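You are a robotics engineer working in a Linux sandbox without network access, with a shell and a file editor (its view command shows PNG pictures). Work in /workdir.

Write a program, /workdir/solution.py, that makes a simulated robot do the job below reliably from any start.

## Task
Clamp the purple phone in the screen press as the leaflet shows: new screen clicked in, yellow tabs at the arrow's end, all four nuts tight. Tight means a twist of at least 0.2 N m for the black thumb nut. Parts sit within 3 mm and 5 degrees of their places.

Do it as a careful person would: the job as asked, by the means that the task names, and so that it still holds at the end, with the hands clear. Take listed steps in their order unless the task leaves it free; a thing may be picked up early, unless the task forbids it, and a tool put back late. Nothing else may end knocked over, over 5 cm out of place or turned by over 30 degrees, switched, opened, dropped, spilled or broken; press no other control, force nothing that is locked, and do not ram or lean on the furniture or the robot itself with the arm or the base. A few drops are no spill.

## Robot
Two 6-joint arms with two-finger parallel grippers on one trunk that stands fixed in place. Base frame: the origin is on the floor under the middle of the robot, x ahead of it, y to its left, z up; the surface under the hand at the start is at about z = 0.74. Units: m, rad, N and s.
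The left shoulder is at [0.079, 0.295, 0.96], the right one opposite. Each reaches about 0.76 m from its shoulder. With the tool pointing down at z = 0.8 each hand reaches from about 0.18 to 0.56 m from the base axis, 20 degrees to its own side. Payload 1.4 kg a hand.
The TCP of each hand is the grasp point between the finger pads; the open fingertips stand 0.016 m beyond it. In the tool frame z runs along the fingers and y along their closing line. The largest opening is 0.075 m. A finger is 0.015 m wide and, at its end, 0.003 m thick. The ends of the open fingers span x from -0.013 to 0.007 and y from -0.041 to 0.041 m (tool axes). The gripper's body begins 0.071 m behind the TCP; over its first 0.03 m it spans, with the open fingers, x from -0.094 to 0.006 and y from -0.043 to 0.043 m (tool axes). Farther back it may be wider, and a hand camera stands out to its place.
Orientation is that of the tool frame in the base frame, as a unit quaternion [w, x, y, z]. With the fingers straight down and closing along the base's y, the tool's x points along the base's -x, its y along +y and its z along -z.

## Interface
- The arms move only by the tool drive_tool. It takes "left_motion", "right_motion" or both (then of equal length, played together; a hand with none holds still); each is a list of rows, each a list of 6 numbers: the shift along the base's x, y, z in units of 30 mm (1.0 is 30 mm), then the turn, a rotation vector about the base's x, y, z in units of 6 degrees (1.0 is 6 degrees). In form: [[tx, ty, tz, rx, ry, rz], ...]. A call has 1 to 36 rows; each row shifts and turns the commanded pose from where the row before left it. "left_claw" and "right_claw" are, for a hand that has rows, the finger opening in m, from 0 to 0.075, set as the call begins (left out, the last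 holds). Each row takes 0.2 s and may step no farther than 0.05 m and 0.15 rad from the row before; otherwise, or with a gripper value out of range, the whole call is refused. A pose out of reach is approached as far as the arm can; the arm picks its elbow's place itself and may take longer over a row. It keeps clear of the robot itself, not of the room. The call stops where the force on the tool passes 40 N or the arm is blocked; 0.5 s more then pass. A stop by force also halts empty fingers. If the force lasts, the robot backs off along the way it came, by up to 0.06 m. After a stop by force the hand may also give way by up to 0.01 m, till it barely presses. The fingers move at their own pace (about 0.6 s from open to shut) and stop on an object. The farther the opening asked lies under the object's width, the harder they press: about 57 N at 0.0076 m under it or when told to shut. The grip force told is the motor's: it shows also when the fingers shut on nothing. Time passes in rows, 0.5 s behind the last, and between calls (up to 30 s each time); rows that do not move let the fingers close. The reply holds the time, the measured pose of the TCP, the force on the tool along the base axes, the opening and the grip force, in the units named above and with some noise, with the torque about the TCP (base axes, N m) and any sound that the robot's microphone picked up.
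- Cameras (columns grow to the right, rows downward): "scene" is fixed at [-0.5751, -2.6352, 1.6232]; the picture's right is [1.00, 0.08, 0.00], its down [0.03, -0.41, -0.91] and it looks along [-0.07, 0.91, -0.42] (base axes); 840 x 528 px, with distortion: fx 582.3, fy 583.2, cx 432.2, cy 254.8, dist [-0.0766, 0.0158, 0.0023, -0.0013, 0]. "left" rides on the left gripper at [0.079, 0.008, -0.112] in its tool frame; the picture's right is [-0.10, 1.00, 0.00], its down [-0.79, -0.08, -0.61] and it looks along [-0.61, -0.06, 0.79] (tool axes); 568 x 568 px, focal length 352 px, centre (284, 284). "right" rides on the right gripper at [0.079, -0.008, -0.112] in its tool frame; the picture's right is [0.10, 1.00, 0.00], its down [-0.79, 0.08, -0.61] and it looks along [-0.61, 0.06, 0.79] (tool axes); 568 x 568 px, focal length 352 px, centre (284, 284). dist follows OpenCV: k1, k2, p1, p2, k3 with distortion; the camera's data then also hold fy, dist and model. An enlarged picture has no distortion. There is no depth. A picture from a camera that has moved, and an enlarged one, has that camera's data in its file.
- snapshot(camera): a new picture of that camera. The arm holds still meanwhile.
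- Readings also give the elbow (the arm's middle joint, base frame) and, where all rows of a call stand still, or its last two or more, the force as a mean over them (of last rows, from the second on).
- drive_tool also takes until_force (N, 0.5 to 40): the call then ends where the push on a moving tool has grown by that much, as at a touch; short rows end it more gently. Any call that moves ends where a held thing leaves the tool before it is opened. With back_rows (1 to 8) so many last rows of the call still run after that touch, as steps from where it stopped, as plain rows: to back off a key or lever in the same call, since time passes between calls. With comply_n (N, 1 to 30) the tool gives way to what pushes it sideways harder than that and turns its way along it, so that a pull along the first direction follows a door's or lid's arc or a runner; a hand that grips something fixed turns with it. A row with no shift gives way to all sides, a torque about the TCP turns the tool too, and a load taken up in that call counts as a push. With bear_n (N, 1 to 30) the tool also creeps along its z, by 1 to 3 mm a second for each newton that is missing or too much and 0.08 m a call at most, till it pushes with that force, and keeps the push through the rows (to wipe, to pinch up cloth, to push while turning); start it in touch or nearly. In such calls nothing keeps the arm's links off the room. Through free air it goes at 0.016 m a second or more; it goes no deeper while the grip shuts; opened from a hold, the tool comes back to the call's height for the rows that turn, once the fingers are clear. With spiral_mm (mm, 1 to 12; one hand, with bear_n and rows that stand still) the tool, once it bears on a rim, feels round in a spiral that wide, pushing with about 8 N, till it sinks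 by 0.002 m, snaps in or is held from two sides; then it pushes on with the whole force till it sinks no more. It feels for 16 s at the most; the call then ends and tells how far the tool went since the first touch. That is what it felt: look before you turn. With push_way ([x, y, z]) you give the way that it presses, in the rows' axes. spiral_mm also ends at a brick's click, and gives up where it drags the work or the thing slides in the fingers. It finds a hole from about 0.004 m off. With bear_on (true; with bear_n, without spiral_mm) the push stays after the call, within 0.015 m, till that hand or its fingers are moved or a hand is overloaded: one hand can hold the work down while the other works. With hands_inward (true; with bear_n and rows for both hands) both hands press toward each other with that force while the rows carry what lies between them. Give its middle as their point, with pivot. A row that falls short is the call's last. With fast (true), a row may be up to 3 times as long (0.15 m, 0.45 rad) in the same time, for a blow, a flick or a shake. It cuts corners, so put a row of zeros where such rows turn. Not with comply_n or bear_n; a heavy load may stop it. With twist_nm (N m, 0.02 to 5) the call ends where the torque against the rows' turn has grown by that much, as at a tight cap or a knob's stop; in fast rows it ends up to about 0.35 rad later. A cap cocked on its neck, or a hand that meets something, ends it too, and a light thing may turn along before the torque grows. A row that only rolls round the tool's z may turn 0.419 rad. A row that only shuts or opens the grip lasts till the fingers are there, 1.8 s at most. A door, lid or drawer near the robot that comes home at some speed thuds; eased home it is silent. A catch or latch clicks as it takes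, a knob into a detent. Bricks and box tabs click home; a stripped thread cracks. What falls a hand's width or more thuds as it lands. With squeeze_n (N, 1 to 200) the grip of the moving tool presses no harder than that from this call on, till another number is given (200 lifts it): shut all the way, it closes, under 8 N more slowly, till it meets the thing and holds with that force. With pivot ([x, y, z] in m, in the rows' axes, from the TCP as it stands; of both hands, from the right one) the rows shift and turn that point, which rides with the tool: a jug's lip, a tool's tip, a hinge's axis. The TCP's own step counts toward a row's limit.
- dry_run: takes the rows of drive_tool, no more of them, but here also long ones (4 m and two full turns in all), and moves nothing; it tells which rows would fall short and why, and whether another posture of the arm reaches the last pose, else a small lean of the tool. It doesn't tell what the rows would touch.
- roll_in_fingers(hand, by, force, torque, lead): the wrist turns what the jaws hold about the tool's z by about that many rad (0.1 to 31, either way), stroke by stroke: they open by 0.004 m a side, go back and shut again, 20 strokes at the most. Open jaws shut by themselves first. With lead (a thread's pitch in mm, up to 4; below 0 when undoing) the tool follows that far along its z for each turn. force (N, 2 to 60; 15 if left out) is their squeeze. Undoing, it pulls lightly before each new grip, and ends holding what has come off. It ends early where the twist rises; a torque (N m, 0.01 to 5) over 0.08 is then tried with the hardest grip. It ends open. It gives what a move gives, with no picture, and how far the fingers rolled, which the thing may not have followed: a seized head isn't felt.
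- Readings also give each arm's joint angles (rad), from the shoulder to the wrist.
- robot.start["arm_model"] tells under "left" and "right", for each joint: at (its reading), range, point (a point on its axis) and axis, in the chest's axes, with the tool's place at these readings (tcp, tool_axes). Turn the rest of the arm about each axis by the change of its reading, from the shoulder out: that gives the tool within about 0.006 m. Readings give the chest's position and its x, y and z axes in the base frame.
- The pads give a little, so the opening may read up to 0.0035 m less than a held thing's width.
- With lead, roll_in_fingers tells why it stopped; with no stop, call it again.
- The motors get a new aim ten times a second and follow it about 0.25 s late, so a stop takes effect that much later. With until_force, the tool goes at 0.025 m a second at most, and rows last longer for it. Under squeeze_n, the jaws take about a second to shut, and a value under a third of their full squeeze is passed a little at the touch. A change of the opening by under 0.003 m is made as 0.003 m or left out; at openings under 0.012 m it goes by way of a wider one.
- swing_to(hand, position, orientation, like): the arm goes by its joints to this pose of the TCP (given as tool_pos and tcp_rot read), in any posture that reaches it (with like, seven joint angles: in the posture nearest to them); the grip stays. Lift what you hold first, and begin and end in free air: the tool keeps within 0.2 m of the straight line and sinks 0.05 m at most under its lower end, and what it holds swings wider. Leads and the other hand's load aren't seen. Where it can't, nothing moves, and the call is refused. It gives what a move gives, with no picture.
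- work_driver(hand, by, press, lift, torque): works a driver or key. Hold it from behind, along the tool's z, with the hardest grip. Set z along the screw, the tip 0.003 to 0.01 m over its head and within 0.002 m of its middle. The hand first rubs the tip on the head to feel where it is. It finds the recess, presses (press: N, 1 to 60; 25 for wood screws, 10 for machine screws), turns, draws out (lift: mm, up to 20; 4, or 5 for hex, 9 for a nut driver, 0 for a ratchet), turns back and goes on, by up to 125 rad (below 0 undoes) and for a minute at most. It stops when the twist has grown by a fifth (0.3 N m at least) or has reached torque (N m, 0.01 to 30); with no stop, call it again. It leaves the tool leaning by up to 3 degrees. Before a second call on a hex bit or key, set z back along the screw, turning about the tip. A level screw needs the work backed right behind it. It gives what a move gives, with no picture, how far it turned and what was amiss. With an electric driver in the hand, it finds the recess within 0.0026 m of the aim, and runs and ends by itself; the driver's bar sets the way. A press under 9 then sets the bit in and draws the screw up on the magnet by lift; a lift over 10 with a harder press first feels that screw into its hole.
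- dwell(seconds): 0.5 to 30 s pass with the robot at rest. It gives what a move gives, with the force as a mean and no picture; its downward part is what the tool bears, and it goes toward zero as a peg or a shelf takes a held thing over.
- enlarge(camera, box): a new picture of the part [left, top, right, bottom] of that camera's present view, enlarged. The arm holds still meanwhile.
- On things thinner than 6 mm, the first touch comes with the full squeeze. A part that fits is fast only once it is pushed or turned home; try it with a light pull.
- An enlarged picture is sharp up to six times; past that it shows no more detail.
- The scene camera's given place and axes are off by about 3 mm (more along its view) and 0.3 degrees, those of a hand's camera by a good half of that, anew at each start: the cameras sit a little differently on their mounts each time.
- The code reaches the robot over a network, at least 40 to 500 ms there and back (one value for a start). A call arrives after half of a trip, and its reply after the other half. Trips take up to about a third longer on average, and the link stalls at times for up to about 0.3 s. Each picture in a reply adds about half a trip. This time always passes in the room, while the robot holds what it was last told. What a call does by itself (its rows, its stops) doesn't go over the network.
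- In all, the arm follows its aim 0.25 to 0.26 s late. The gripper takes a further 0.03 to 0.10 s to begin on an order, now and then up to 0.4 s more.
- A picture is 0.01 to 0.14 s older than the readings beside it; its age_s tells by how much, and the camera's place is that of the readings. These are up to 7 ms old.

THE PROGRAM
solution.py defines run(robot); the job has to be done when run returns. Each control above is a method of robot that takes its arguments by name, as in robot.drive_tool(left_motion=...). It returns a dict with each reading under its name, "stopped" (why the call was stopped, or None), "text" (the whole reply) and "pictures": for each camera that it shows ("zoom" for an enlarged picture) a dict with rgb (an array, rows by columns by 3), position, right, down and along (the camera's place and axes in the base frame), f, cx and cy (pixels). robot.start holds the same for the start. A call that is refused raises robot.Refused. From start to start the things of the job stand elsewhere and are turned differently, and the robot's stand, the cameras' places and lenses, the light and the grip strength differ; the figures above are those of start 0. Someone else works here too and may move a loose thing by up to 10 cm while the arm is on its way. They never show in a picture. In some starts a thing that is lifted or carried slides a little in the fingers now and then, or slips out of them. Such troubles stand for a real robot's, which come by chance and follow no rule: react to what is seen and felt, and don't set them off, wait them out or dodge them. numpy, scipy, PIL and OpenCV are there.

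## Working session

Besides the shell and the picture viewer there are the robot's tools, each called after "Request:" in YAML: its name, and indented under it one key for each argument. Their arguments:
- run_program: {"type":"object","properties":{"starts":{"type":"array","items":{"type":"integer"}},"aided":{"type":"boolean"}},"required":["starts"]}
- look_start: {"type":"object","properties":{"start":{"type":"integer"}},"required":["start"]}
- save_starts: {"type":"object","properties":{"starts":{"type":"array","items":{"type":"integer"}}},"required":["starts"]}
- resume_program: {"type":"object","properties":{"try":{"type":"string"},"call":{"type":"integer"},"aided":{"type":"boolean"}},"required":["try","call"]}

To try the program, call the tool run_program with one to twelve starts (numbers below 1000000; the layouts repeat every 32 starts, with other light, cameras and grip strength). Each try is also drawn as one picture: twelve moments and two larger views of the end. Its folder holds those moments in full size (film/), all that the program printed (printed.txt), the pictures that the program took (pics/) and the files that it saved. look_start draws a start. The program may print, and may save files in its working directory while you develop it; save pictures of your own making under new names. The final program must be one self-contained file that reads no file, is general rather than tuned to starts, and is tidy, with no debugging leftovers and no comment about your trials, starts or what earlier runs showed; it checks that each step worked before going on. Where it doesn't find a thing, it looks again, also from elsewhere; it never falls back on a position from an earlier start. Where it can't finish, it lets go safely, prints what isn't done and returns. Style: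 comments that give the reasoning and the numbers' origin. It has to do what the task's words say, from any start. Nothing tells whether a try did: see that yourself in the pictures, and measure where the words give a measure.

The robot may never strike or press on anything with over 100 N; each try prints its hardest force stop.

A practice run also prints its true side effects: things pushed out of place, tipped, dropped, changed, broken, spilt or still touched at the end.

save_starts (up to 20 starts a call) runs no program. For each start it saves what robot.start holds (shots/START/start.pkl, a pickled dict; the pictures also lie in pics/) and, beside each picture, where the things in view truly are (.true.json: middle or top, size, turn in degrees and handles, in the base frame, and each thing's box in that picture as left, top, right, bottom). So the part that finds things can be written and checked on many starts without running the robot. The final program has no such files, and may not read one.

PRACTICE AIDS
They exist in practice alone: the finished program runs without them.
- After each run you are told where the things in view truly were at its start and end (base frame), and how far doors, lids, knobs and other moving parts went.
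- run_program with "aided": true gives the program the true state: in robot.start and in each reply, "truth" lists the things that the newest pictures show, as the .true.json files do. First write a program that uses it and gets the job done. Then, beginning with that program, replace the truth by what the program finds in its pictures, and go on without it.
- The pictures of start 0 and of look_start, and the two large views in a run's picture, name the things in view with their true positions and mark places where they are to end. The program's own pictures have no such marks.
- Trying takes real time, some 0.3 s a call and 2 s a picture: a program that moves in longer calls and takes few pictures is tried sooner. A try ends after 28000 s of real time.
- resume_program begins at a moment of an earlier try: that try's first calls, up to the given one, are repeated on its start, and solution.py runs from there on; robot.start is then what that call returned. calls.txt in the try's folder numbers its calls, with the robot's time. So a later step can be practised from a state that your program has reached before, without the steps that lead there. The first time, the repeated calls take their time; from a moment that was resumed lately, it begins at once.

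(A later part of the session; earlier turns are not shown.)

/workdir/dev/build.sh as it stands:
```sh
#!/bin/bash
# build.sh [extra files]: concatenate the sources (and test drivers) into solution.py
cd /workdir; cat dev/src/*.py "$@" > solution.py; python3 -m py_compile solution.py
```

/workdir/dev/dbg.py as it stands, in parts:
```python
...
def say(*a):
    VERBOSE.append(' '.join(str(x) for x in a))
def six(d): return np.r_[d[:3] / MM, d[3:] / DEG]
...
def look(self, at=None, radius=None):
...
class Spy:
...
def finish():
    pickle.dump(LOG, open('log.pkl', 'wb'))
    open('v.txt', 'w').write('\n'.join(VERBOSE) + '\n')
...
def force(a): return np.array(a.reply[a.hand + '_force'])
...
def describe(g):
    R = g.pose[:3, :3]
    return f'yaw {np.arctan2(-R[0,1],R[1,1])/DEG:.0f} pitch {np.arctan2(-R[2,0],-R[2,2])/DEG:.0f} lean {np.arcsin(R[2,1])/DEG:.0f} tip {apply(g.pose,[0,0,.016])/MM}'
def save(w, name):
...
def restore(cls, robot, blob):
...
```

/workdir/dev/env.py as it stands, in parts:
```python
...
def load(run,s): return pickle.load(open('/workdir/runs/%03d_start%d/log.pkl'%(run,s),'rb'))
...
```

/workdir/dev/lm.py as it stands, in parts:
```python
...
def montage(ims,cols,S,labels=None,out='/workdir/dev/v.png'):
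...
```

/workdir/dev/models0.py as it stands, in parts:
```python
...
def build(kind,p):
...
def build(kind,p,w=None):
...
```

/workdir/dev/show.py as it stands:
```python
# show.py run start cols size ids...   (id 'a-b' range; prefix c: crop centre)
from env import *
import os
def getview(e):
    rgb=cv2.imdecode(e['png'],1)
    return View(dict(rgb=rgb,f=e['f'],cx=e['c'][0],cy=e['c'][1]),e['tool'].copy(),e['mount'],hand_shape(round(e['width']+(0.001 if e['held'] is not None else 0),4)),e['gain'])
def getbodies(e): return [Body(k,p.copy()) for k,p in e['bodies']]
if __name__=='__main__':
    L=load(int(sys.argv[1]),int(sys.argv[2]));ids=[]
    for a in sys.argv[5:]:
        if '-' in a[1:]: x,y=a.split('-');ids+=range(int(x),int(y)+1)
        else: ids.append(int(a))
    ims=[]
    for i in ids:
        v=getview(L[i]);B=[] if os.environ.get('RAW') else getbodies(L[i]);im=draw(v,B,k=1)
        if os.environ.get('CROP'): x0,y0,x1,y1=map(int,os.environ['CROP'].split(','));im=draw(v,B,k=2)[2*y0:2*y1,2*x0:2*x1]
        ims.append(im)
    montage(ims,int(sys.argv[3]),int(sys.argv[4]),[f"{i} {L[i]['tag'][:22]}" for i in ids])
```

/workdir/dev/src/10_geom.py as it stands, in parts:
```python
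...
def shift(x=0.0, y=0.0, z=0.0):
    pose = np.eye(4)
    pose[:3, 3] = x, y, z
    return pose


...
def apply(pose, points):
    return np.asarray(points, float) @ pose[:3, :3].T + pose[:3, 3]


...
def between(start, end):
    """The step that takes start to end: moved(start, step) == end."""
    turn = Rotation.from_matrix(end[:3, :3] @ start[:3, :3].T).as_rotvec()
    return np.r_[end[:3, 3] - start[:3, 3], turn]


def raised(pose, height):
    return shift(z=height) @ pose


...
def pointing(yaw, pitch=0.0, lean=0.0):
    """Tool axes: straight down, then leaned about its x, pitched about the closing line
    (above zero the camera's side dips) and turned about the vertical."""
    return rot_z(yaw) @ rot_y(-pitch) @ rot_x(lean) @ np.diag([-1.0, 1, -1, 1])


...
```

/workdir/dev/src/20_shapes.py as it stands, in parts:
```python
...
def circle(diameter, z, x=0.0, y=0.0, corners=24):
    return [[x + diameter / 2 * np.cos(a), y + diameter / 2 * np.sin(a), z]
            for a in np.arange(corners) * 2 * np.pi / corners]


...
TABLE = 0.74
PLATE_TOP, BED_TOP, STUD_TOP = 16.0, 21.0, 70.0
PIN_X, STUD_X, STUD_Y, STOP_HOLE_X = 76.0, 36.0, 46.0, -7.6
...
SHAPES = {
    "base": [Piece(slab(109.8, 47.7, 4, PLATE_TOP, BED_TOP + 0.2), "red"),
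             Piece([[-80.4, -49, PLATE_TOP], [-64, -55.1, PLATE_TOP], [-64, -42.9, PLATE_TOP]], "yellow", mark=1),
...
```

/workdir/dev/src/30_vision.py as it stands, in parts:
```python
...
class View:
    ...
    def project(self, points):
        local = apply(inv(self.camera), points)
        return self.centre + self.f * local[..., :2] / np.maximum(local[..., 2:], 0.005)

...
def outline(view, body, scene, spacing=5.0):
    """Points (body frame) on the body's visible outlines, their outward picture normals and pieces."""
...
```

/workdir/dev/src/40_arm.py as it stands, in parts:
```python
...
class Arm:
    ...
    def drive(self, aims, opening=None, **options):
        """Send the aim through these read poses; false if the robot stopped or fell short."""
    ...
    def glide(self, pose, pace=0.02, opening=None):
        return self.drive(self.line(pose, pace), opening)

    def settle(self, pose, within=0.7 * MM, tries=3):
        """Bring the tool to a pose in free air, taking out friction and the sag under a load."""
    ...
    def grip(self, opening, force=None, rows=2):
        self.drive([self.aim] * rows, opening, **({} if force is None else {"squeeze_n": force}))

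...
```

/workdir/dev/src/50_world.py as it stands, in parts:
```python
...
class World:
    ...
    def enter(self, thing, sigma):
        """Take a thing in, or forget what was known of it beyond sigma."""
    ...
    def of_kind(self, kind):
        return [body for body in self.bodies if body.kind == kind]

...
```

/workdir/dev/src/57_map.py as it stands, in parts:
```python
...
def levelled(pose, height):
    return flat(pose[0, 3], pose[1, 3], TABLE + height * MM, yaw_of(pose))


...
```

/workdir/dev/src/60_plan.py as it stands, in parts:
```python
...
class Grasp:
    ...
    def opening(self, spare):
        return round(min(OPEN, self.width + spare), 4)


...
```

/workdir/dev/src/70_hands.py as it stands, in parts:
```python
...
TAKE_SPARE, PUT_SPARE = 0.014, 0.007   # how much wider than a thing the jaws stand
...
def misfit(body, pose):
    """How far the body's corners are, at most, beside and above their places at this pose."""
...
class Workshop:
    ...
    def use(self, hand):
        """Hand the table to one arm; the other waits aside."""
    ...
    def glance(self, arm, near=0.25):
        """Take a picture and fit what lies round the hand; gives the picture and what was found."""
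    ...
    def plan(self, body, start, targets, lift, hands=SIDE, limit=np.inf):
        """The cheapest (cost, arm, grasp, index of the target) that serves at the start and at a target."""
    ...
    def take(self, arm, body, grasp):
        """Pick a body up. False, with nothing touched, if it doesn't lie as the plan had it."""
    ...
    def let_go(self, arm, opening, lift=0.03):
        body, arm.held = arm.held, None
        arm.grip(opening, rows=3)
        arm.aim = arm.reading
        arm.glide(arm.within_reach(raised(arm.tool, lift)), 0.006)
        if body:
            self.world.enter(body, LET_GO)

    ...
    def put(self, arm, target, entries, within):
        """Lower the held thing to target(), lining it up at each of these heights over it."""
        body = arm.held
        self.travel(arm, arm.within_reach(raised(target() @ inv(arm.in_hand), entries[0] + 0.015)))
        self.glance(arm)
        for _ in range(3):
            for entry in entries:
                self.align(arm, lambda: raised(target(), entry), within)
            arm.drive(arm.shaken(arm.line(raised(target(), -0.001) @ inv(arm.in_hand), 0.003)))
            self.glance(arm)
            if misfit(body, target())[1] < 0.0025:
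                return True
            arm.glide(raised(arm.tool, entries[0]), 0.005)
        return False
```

Request:
run_program:
  starts: [0]

```text
start 0: the program ran to its end; ended at 283 s after 146 calls; force stops 0; side effects: none; picture: runs/015_start0/film.png
truly, at the start (base frame, m): screen press base middle [0.524, 0.173, 0.775], turned -76.0 degrees; purple phone middle [0.328, 0.431, 0.756], turned -87.0 degrees; yellow cushion pad middle [0.508, 0.441, 0.756], turned -87.0 degrees; pressure plate middle [0.558, -0.112, 0.757], turned -96.0 degrees; blue end stop middle [0.381, 0.167, 0.753], turned -36.0 degrees; red clamp bar middle [0.484, -0.105, 0.757], turned -96.0 degrees; blue end stop middle [0.292, 0.186, 0.753], turned 172.0 degrees; red clamp bar middle [0.429, -0.099, 0.757], turned -96.0 degrees; new black screen middle [0.418, 0.436, 0.753], turned -87.0 degrees; black thumb nut middle [0.363, 0.092, 0.748], turned 56.0 degrees; black thumb nut middle [0.295, -0.012, 0.748], turned -76.0 degrees; black thumb nut middle [0.366, -0.12, 0.753], turned -96.0 degrees; black thumb nut middle [0.278, -0.194, 0.748], turned 166.0 degrees; clamp rest middle [0.469, -0.103, 0.746], turned -96.0 degrees; phone rest middle [0.418, 0.436, 0.746], turned -87.0 degrees; leaflet middle [0.753, 0.231, 0.873], turned -89.0 degrees
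truly, at the end (base frame, m): screen press base middle [0.524, 0.173, 0.775], turned -76.0 degrees; purple phone middle [0.524, 0.172, 0.766], turned -76.0 degrees; yellow cushion pad middle [0.508, 0.441, 0.756], turned -87.0 degrees; pressure plate middle [0.558, -0.112, 0.757], turned -96.0 degrees; blue end stop middle [0.508, 0.24, 0.769], turned 104.0 degrees; red clamp bar middle [0.484, -0.105, 0.757], turned -96.0 degrees; blue end stop middle [0.54, 0.106, 0.769], turned -76.0 degrees; red clamp bar middle [0.429, -0.099, 0.757], turned -96.0 degrees; new black screen middle [0.418, 0.436, 0.753], turned -87.0 degrees; black thumb nut middle [0.363, 0.092, 0.748], turned 56.0 degrees; black thumb nut middle [0.295, -0.012, 0.748], turned -76.0 degrees; black thumb nut middle [0.366, -0.12, 0.753], turned -96.0 degrees; black thumb nut middle [0.278, -0.194, 0.748], turned 166.0 degrees; leaflet middle [0.753, 0.231, 0.873], turned -89.0 degrees; phone rest middle [0.418, 0.436, 0.746], turned -87.0 degrees; clamp rest middle [0.469, -0.103, 0.746], turned -96.0 degrees
```

```bash
cd /workdir; tail -n +17 runs/015_start0/v.txt | cut -c1-190
```

```text
  grip right 0.03 -> 0.0302 0.1 F [2.6 1.8 1. ]
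  [pic 14 call 35 t 52 calibrate_mount<survey_pictures]
  grip right 0.075 -> 0.0743 0.0 F [-1.9 -0.8 -0.6]
  [pic 15 call 37 t 54 calibrate_mount<survey_pictures]
[]
== saved survey at call 37
plan stop 0.0 left yaw 90 pitch -0 lean 0 tip [-4.8  0.  11. ] 0
  [pic 16 call 41 t 82 glance<glance]
   tool [-0.3  2.1  1.2  0.1 -0.1  0.3] stop:0.98 base:0.69 stop:0.93
  settle left [-1.1  0.4 -0.6  0.   0.1 -0. ] F [-0.7  0.2 -0.2]
  [pic 17 call 45 t 90 glance<glance]
   tool [ 0.1  0.7  0.2  0.1 -0.   0.1] stop:0.96 base:0.57 stop:0.96
  settle left [ 0.1 -0.   0.2 -0.2 -0.   0.2] F [-0.5 -0.2  0.9]
  grip left 0.0 -> 0.0212 22.5 F [ 2.6 -1.6  3.9]
take True
  [pic 18 call 52 t 104 glance<glance]
   tool [-1.2 -0.8 -1.2  0.   0.3 -0.1] pad:1.00 base:0.80 held 0.95 [-0.6 -0.4  0.8  0.5 -0.4  0.2]
  settle left [ 0.8  0.2 -0.2 -0.1 -0.   0.2] F [-0.8 -0.2 -1.1]
  [pic 19 call 56 t 112 glance<glance]
   tool [-0.3 -0.2 -0.7  0.   0.1 -0. ] pad:1.00 base:0.83 held 0.94 [ 0.1 -0.  -0.1  0.   0.2  0.1]
   misfit stop [ 0.4 -0.8] [ 0.2 -0.2 -0.9 -0.1  0.2  0.1]
  [pic 20 call 58 t 115 glance<glance]
   tool [ 0.1  0.2  0.1 -0.  -0.   0. ] pad:1.00 base:0.82 held 0.97 [ 0. -0. -0.  0.  0.  0.]
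   misfit stop [0.4 1.3] [ 0.3 -0.2  1.3 -0.2 -0.1  0. ]
put True
  grip left 0.0284 -> 0.0283 0.1 F [0.1 0.  1.1]
  [pic 21 call 61 t 119 glance<glance]
   tool [-0.2 -0.4 -0.5 -0.   0.  -0. ] pad:1.00 stop:0.95 base:0.82
   misfit stop [ 0.9 -0.1] [ 0.5  0.1 -0.3 -0.   0.4  0.5]
plan stop 1.3333333333333333 left yaw -90 pitch 20 lean 0 tip [-4.8  0.  12.7] 0
  [pic 22 call 64 t 126 glance<glance]
   tool [ 0.3  0.1  0.2  0.  -0.1  0. ] stop:0.96
  settle left [-0.5 -0.1 -0.1 -0.1  0.   0.1] F [-2.   0.8  0.2]
  [pic 23 call 67 t 131 glance<glance]
   tool [ 0.1  0.1  0.1  0.  -0.1 -0. ] stop:0.98
  settle left [ 0.2 -0.1 -0.3 -0.1 -0.1  0.2] F [ 0.3 -1.1 -1.1]
  grip left 0.0 -> 0.0212 22.3 F [ 0.2 -0.3  0.1]
take True
  [pic 24 call 74 t 145 glance<glance]
   tool [-0.3 -0.  -0.3  0.  -0.   0.1] stop:0.52 base:0.90 held 0.89 [ 0.2 -0.1  0.5  0.2 -0.6 -0.1]
  settle left [ 0.4 -1.   0.3 -0.3 -0.2  0.1] F [-5.2  3.1 -1.4]
  [pic 25 call 78 t 153 glance<glance]
   tool [-0.1  0.2 -0.2  0.1 -0.   0. ] stop:0.93 base:0.86 held 0.92 [ 1.2 -0.   3.3  0.1 -1.1  0.2]
   misfit stop [ 1.1 -2.6] [ 0.3 -1.  -3.5 -0.  -1.3 -0.1]
  settle left [ 0.1  0.6 -0.7  0.  -0.   0.1] F [ 5.1 -2.6 -1.7]
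  [pic 26 call 82 t 161 glance<glance]
   tool [-0.4 -0.3 -0.9  0.1  0.1 -0. ] stop:0.93 base:0.84 held 0.93 [-0.1 -0.   0.2  0.  -0.1  0. ]
   misfit stop [ 0.4 -1.6] [-0.3  0.3 -1.7  0.1 -0.1  0.1]
  [pic 27 call 84 t 165 glance<glance]
   tool [ 0.3 -0.   0.2 -0.  -0.1  0. ] base:0.87 held 0.95 [-0.   0.  -0.2  0.  -0.2 -0. ]
   misfit stop [1.4 2.9] [ 1.2 -0.4  2.7 -0.  -0.4  0.2]
  settle left [-1.   0.3 -0.7  0.1  0.1 -0.1] F [ 0.2  0.6 -2.2]
  [pic 28 call 89 t 174 glance<glance]
   tool [-0.   0.1 -0.9  0.1  0.   0. ] stop:0.93 base:0.86 held 0.91 [-0.   0.   0.2 -0.1  0.1  0.1]
   misfit stop [ 1.2 -1.7] [-1.   0.5 -1.8  0.2  0.2 -0.1]
  settle left [ 0.   0.2  0.2 -0.  -0.2  0.1] F [ 1.3 -0.3 -0.6]
  [pic 29 call 92 t 180 glance<glance]
   tool [ 0.2 -0.1  0.   0.  -0.1 -0. ] stop:0.93 base:0.87 held 0.92 [-0.  -0.1  0.2  0.2  0.1 -0. ]
   misfit stop [0.3 0.2] [ 0.3  0.   0.1 -0.2 -0.2  0. ]
  [pic 30 call 94 t 183 glance<glance]
   tool [ 0.5  0.5 -0.   0.  -0.1  0.1] base:0.87 held 0.95 [ 0.   0.  -0.1 -0.   0.   0. ]
   misfit stop [1.9 0.6] [ 1.8 -0.3  0.3 -0.  -0.5  0.1]
put True
  grip left 0.0284 -> 0.0281 0.2 F [ 0.9 -0.4  0.9]
  [pic 31 call 97 t 187 glance<glance]
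   tool [ 0.2 -0.3 -0.6 -0.   0.  -0. ] stop:0.74 base:0.92 stop:0.94
   misfit stop [ 0.6 -1.2] [ 0.1 -0.5 -1.3  0.1 -0.1  0.1]
== saved stops at call 97
plan phone 0.75 left yaw -0 pitch -0 lean 0 tip [-15.    0.   -1.5] 0
  [pic 32 call 100 t 194 glance<glance]
   tool [-0.1  0.  -0.5 -0.   0.   0. ] phone:0.82 screen:0.74 pad:1.00
  settle left [ 0.3  0.2 -0.1  0.  -0.1  0.2] F [-2.8  0.6  0.4]
  [pic 33 call 102 t 197 glance<glance]
   tool [ 0.  -0.8 -0.3 -0.1  0.1 -0.1] phone:0.88 screen:0.62
  settle left [-0.9 -0.3 -0.3  0.1  0.2  0. ] F [ 0.6 -0.2 -0.2]
  grip left 0.0 -> 0.0578 21.1 F [-1.5  0.1 -0.1]
take True
  [pic 34 call 110 t 214 glance<glance]
   tool [-0.2 -0.1  0.2  0.1  0.  -0.1] stop:0.61 base:0.89 held 0.85 [ 1.1 -0.1 -0.2  0.3  0.1 -0. ]
  settle left [ 1.7 -0.7  2.1 -0.1 -0.3 -0.1] F [-8.8  2.1 -1. ]
  [pic 35 call 114 t 222 glance<glance]
   tool [ 0.8  0.6  1.3  0.1 -0.2  0. ] stop:0.61 base:0.86 stop:1.00 held 0.83 [ 0.1 -0.  -0.1  0.1  0.1  0. ]
   misfit phone [2.9 3.8] [ 2.7 -0.2  3.5  0.  -0.4 -0.1]
  settle left [ 0.3  0.6  0.8  0.  -0.2  0.1] F [ 4.  -1.7 -0.3]
  [pic 36 call 118 t 230 glance<glance]
   tool [ 0.   0.8  0.5  0.1 -0.   0. ] stop:0.59 base:0.90 stop:1.00 held 0.74 [-0.1  0.  -0.  -0.1 -0.1 -0. ]
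   misfit phone [1.7 1.6] [ 0.6  1.5  1.4  0.  -0.3  0.2]
  settle left [-0.2  0.1 -0.6 -0.2  0.2 -0. ] F [ 3.6 -1.1 -1.8]
  [pic 37 call 120 t 233 glance<glance]
   tool [ 0.3  0.5  0.2  0.  -0.   0. ] stop:0.57 base:0.91 stop:1.00 held 0.80 [ 0.   0.  -0.  -0.1  0.  -0. ]
   misfit phone [ 0.7 -0.3] [ 0.3  0.6 -0.4 -0.1  0.   0. ]
  [pic 38 call 122 t 237 glance<glance]
   tool [ 0.9  0.8  1.2 -0.  -0.2  0.1] stop:0.76 base:0.87 stop:0.93 held 0.92 [-0.  -0.  -0.   0.   0.1  0. ]
   misfit phone [0.8 4.1] [ 0.5  0.4  3.8 -0.3 -0.1  0.1]
  settle left [ 0.8 -0.4  1.6  0.  -0.2  0. ] F [-3.2  1.2 -1.5]
  [pic 39 call 127 t 247 glance<glance]
   tool [ 0.3 -0.2  0.4  0.1 -0.1 -0. ] stop:0.62 base:0.91 stop:1.00 held 0.81 [ 0. -0.  0. -0.  0.  0.]
   misfit phone [1.3 2.2] [ 1.1 -0.5  2.   0.1 -0.3  0. ]
  settle left [-0.7 -0.1 -1.3  0.1  0.  -0.1] F [-0.6  1.1 -1.9]
  [pic 40 call 131 t 255 glance<glance]
   tool [ 0.2  0.3  0.3  0.  -0.   0. ] stop:0.61 base:0.88 stop:1.00 held 0.79 [-0.  0. -0.  0. -0. -0.]
   misfit phone [ 0.6 -0.9] [-0.4  0.3 -1.   0.2  0.  -0.1]
  [pic 41 call 133 t 259 glance<glance]
   tool [ 0.4  0.7  1.1 -0.  -0.1  0.1] stop:0.65 base:0.91 stop:0.93 held 0.93 [ 0.  -0.  -0.   0.1  0.1  0. ]
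   misfit phone [1.1 4.2] [ 1.1 -0.1  3.7 -0.3 -0.3  0. ]
  settle left [ 0.7 -0.1  0.7  0.  -0.2  0.1] F [-5.   1.3  0.1]
  [pic 42 call 138 t 269 glance<glance]
   tool [ 0.2 -0.4  0.3  0.1 -0.1 -0.1] stop:0.62 base:0.95 stop:1.00 held 0.80 [-0.   0.   0.1 -0.1 -0.   0. ]
   misfit phone [1.2 1.2] [ 1.1 -0.6  1.   0.1 -0.4  0. ]
  settle left [ 0.3  0.3 -0.5  0.1  0.1  0. ] F [ 1.9 -0.3 -0.3]
  [pic 43 call 140 t 272 glance<glance]
   tool [-0.3 -0.2  0.2  0.   0.  -0. ] stop:0.59 base:0.91 stop:1.00 held 0.78 [ 0.  0. -0.  0.  0. -0.]
   misfit phone [ 0.2 -0.1] [-0.1  0.2 -0.3  0.1  0.1  0. ]
  [pic 44 call 142 t 276 glance<glance]
   tool [ 0.8  0.8  1.3 -0.1 -0.1  0.2] stop:0.75 base:0.90 held 0.91 [-0. -0.  0.  0.  0.  0.]
   misfit phone [1.2 3.8] [-0.8  0.7  3.6 -0.1  0.3 -0.1]
put False
  grip left 0.065 -> 0.0648 0.1 F [ 0.1  0.2 -2. ]
  [pic 45 call 146 t 282 glance<glance]
   tool [-0.1  1.3  0.2  0.1 -0.   0.1] phone:0.78 stop:0.51 base:0.90 stop:0.95
   misfit phone [0.4 5.5] [ 0.1  0.4  4.2  0.8 -1.5  0.1]
== saved phone at call 146
```

```bash
cd /workdir/dev; python3 show.py 15 0 2 800 24 37 38 45
```

```text
(no output)
```

View /workdir/dev/v.png

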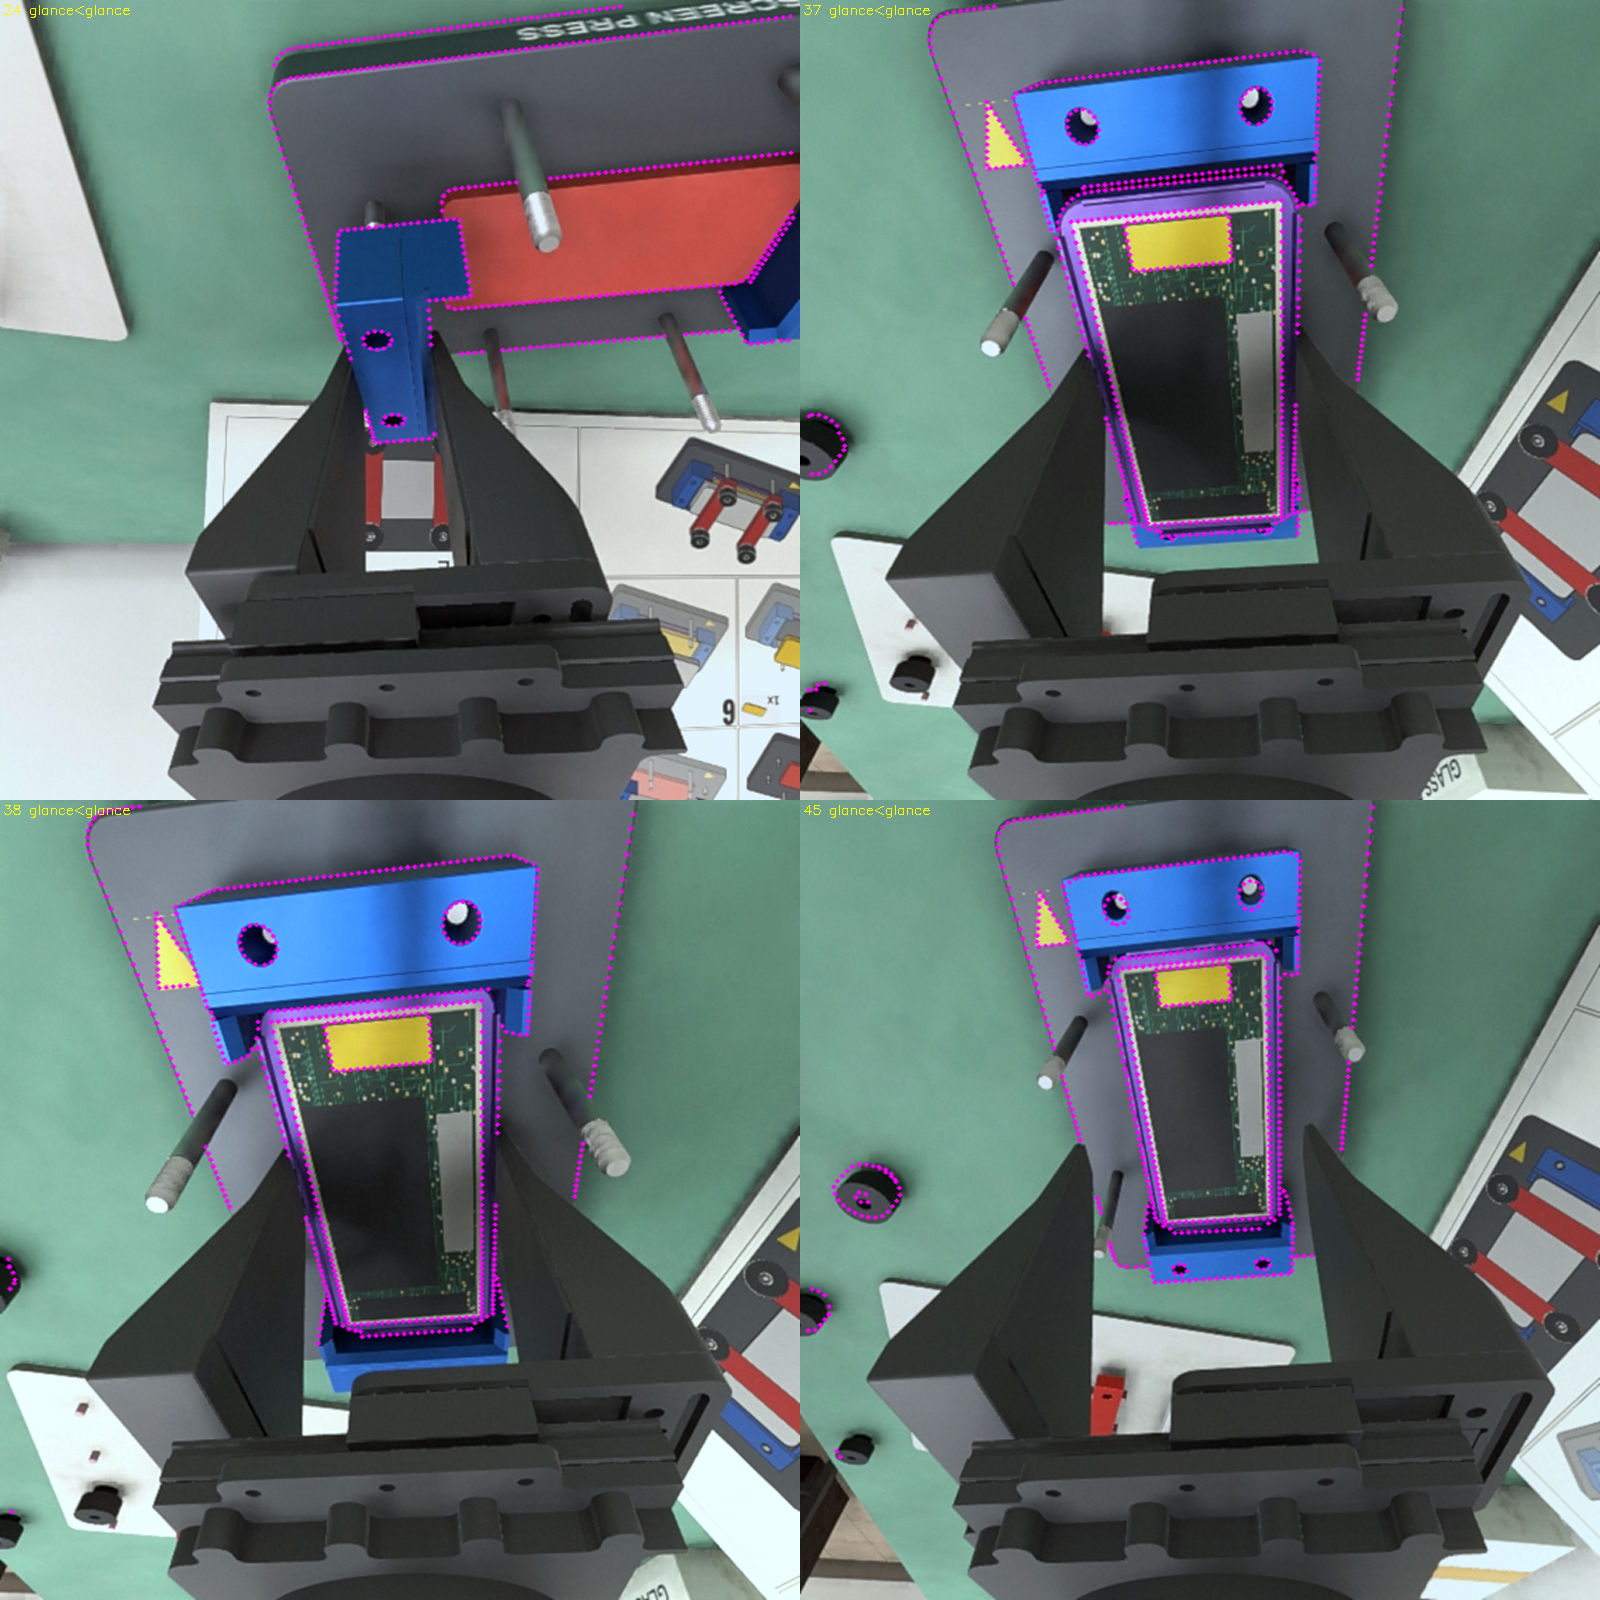

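```bash
cd /workdir/dev; cat > t11.py <<'EOF'
from show import *
L=load(15,0);ims=[]
def big(v,B,scene,box,k):
    x0,y0,x1,y1=box
    im=np.clip(v.rgb*1.2,0,255).astype(np.uint8)[y0:y1,x0:x1];im=cv2.resize(im,None,fx=k,fy=k,interpolation=cv2.INTER_CUBIC)
    for b in B:
        P,N,O=outline(v,b,scene,3.0);uv=v.project(apply(b.pose,P))-[x0,y0]
        for u in uv: cv2.circle(im,tuple(((u+.5)*k*8-4).astype(int)),8,(0,255,255),-1,cv2.LINE_AA,3)
    return im
if __name__=='__main__':
  for i,box in ((45,(190,60,410,340)),(33,(150,0,450,380))):
    e=L[i];v=getview(e);B=getbodies(e);ph=[b for b in B if b.kind=='phone'][0];base=[b for b in B if b.kind=='base'][0]
    if i==45: ph.pose=base.pose@shift(z=.022)
    ims.append(big(v,[ph],B,box,4))
  montage(ims,2,1000)
EOF
python3 t11.py
```

```text
(no output)
```

View /workdir/dev/v.png

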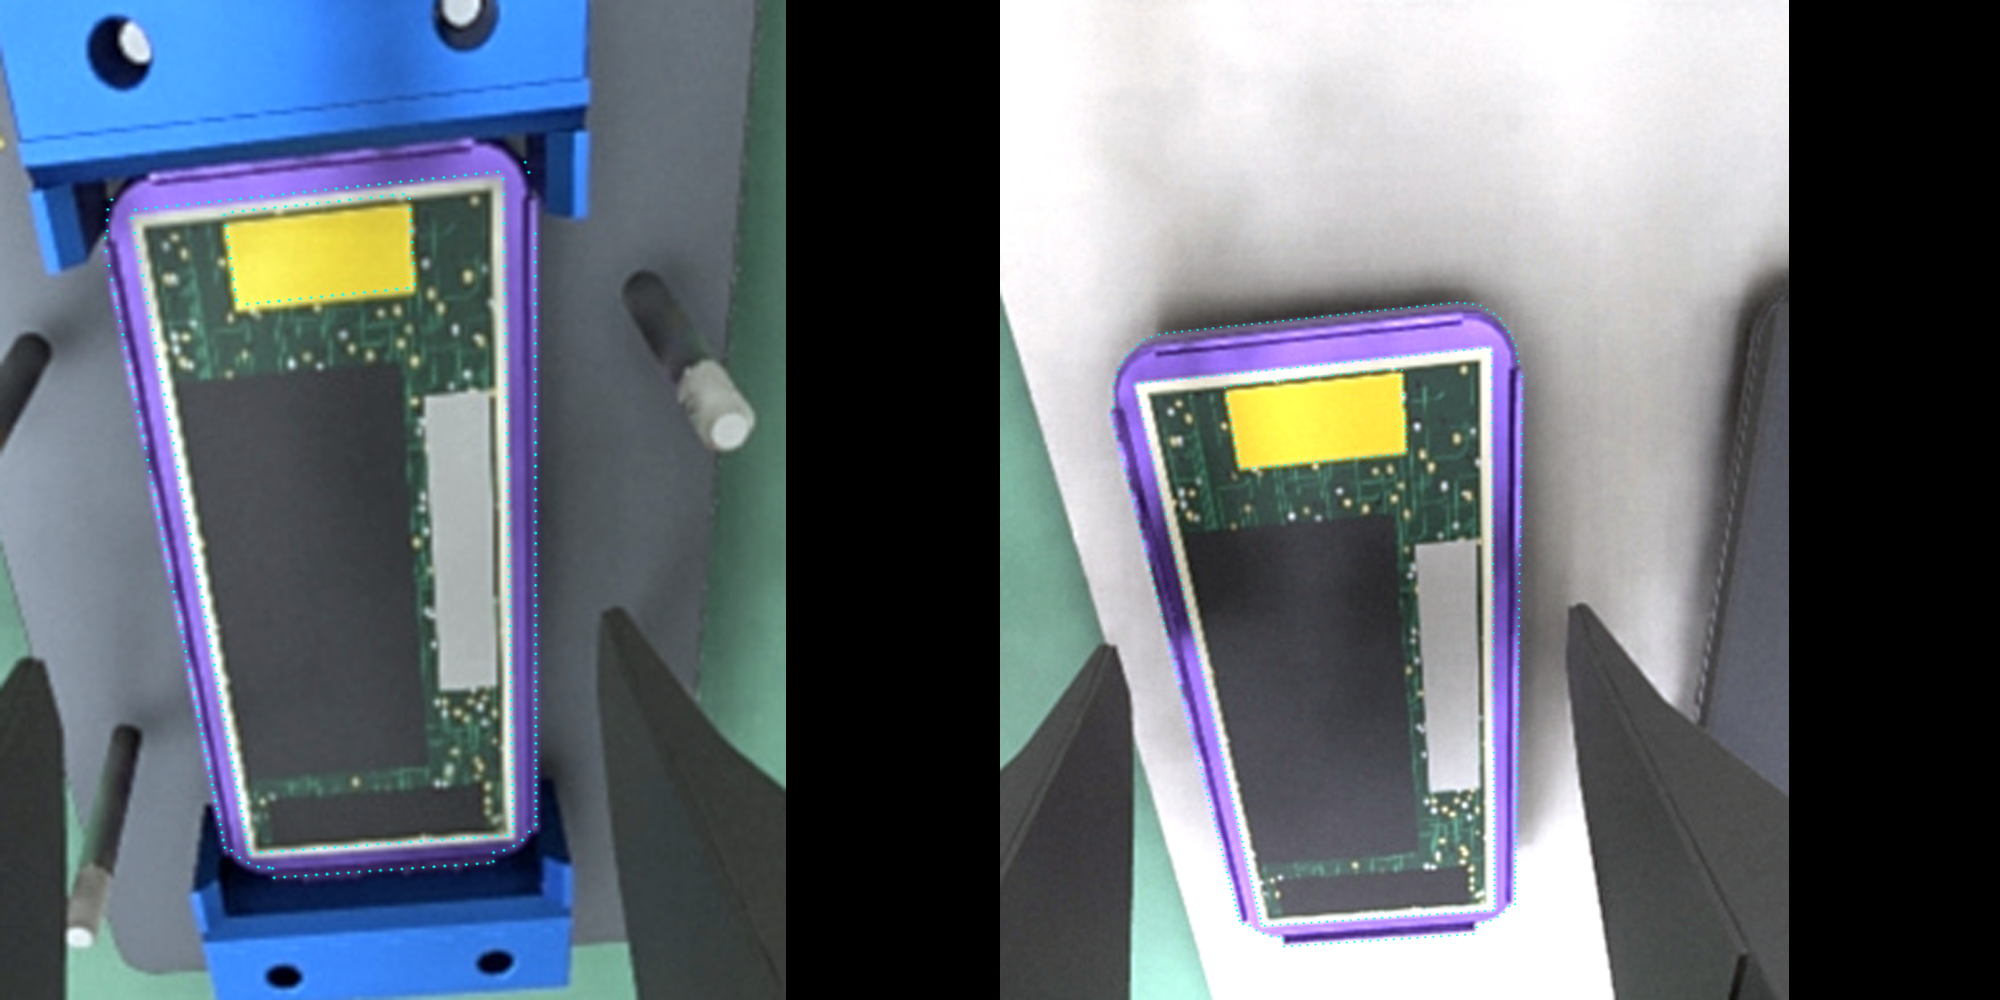

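```bash
cd /workdir/dev; sed -i 's/PLATE_TOP, BED_TOP, STUD_TOP = 16.0, 21.0, 70.0/PLATE_TOP, BED_TOP, STUD_TOP = 16.0, 22.0, 70.0/; s/PLATE_TOP, BED_TOP + 0.2/PLATE_TOP, BED_TOP - 0.8/' src/20_shapes.py
sed -i 's/if misfit(body, target())\[1\] < 0.0025:/if misfit(body, target())[1] < 0.0045:/' src/70_hands.py
cat > resume.sh <<'EOF'
#!/bin/bash
# resume.sh statefile driver
cd /workdir
python3 - "$1" <<'PY'
import sys,zlib,base64,pickle
raw=open(sys.argv[1],'rb').read()
open('/workdir/dev/blob.py','w').write('BLOB=%r\n'%base64.b64encode(zlib.compress(raw)).decode())
print('call',pickle.loads(raw)['call'])
PY
dev/build.sh dev/dbg.py dev/blob.py $2
EOF
chmod +x resume.sh
cat > d3.py <<'EOF'
def run(robot):
    w=restore(Workshop,Spy(robot),BLOB)
    try:
        base=w.world.of_kind('base')[0];phone=w.world.of_kind('phone')[0]
        phone.pose=levelled(phone.pose,BED_TOP);w.world.enter(phone,np.r_[.001,.001,.0003,.002,.002,.01])
        def do(body,on,seats,entries,within):
            c,arm,g,i=w.plan(body,body.pose,[on.pose@s for s in seats],entries[0])
            say('plan',body.kind,c,arm.hand,describe(g),i)
            w.use(arm.hand)
            say('take',w.take(arm,body,g))
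            say('put',w.put(arm,lambda:on.pose@seats[i],entries,within))
            w.let_go(arm,g.opening(PUT_SPARE),0.04)
            w.glance(arm);misfit(body,on.pose@seats[i])
            return arm,g
        screen=w.world.of_kind('screen')[0]
        arm,g=do(screen,phone,[shift(z=0.009)],[0.016,0.004],0.0006)
        arm.look(apply(screen.pose,[-.04,0,0]),.04)
        save(w,'screen')
        arm.grip(0,200,rows=3)
        P=phone.pose@shift(0,0,.0092)@pointing(0)@shift(z=-.016)
        arm.settle(raised(P,.003));w.glance(arm)
        for n in (5,10,15,20,25):
            arm.drive([arm.aim]*8,bear_n=n);say(n,six(between(P,arm.tool)),force(arm),arm.reply['text'][-330:].replace('\n','|'))
            w.glance(arm);misfit(screen,phone.pose@shift(z=.0062))
        arm.aim=arm.reading;arm.glide(raised(P,.04),.005);arm.grip(.06,rows=3);w.glance(arm);misfit(screen,phone.pose@shift(z=.0062))
        arm.look(apply(screen.pose,[-.04,0,0]),.04)
        save(w,'clicked')
    except Exception: traceback.print_exc()
    finish()
EOF
./resume.sh runs/015_start0/phone.state dev/d3.py
```

```text
call 146
```

Request:
resume_program:
  try: "015_start0"
  call: 146

```text
start 0: the program ran to its end; ended at 438 s after 90 calls; force stops 0; side effects: none; picture: runs/016_start0/film.png
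truly, at the start (base frame, m): screen press base middle [0.524, 0.173, 0.775], turned -76.0 degrees; purple phone middle [0.328, 0.431, 0.756], turned -87.0 degrees; yellow cushion pad middle [0.508, 0.441, 0.756], turned -87.0 degrees; pressure plate middle [0.558, -0.112, 0.757], turned -96.0 degrees; blue end stop middle [0.381, 0.167, 0.753], turned -36.0 degrees; red clamp bar middle [0.484, -0.105, 0.757], turned -96.0 degrees; blue end stop middle [0.292, 0.186, 0.753], turned 172.0 degrees; red clamp bar middle [0.429, -0.099, 0.757], turned -96.0 degrees; new black screen middle [0.418, 0.436, 0.753], turned -87.0 degrees; black thumb nut middle [0.363, 0.092, 0.748], turned 56.0 degrees; black thumb nut middle [0.295, -0.012, 0.748], turned -76.0 degrees; black thumb nut middle [0.366, -0.12, 0.753], turned -96.0 degrees; black thumb nut middle [0.278, -0.194, 0.748], turned 166.0 degrees; clamp rest middle [0.469, -0.103, 0.746], turned -96.0 degrees; phone rest middle [0.418, 0.436, 0.746], turned -87.0 degrees; leaflet middle [0.753, 0.231, 0.873], turned -89.0 degrees
truly, at the end (base frame, m): screen press base middle [0.524, 0.173, 0.775], turned -77.0 degrees; purple phone middle [0.523, 0.173, 0.766], turned -77.0 degrees; yellow cushion pad middle [0.508, 0.441, 0.756], turned -87.0 degrees; pressure plate middle [0.558, -0.112, 0.757], turned -96.0 degrees; blue end stop middle [0.507, 0.24, 0.769], turned 102.0 degrees; red clamp bar middle [0.484, -0.105, 0.757], turned -96.0 degrees; blue end stop middle [0.539, 0.106, 0.769], turned -76.0 degrees; red clamp bar middle [0.429, -0.099, 0.757], turned -96.0 degrees; new black screen middle [0.511, 0.159, 0.778], turned -76.0 degrees; black thumb nut middle [0.363, 0.092, 0.748], turned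 56.0 degrees; black thumb nut middle [0.295, -0.012, 0.748], turned -76.0 degrees; black thumb nut middle [0.366, -0.12, 0.753], turned -96.0 degrees; black thumb nut middle [0.278, -0.194, 0.748], turned 166.0 degrees; leaflet middle [0.753, 0.231, 0.873], turned -89.0 degrees; clamp rest middle [0.469, -0.103, 0.746], turned -96.0 degrees; phone rest middle [0.418, 0.436, 0.746], turned -87.0 degrees
```

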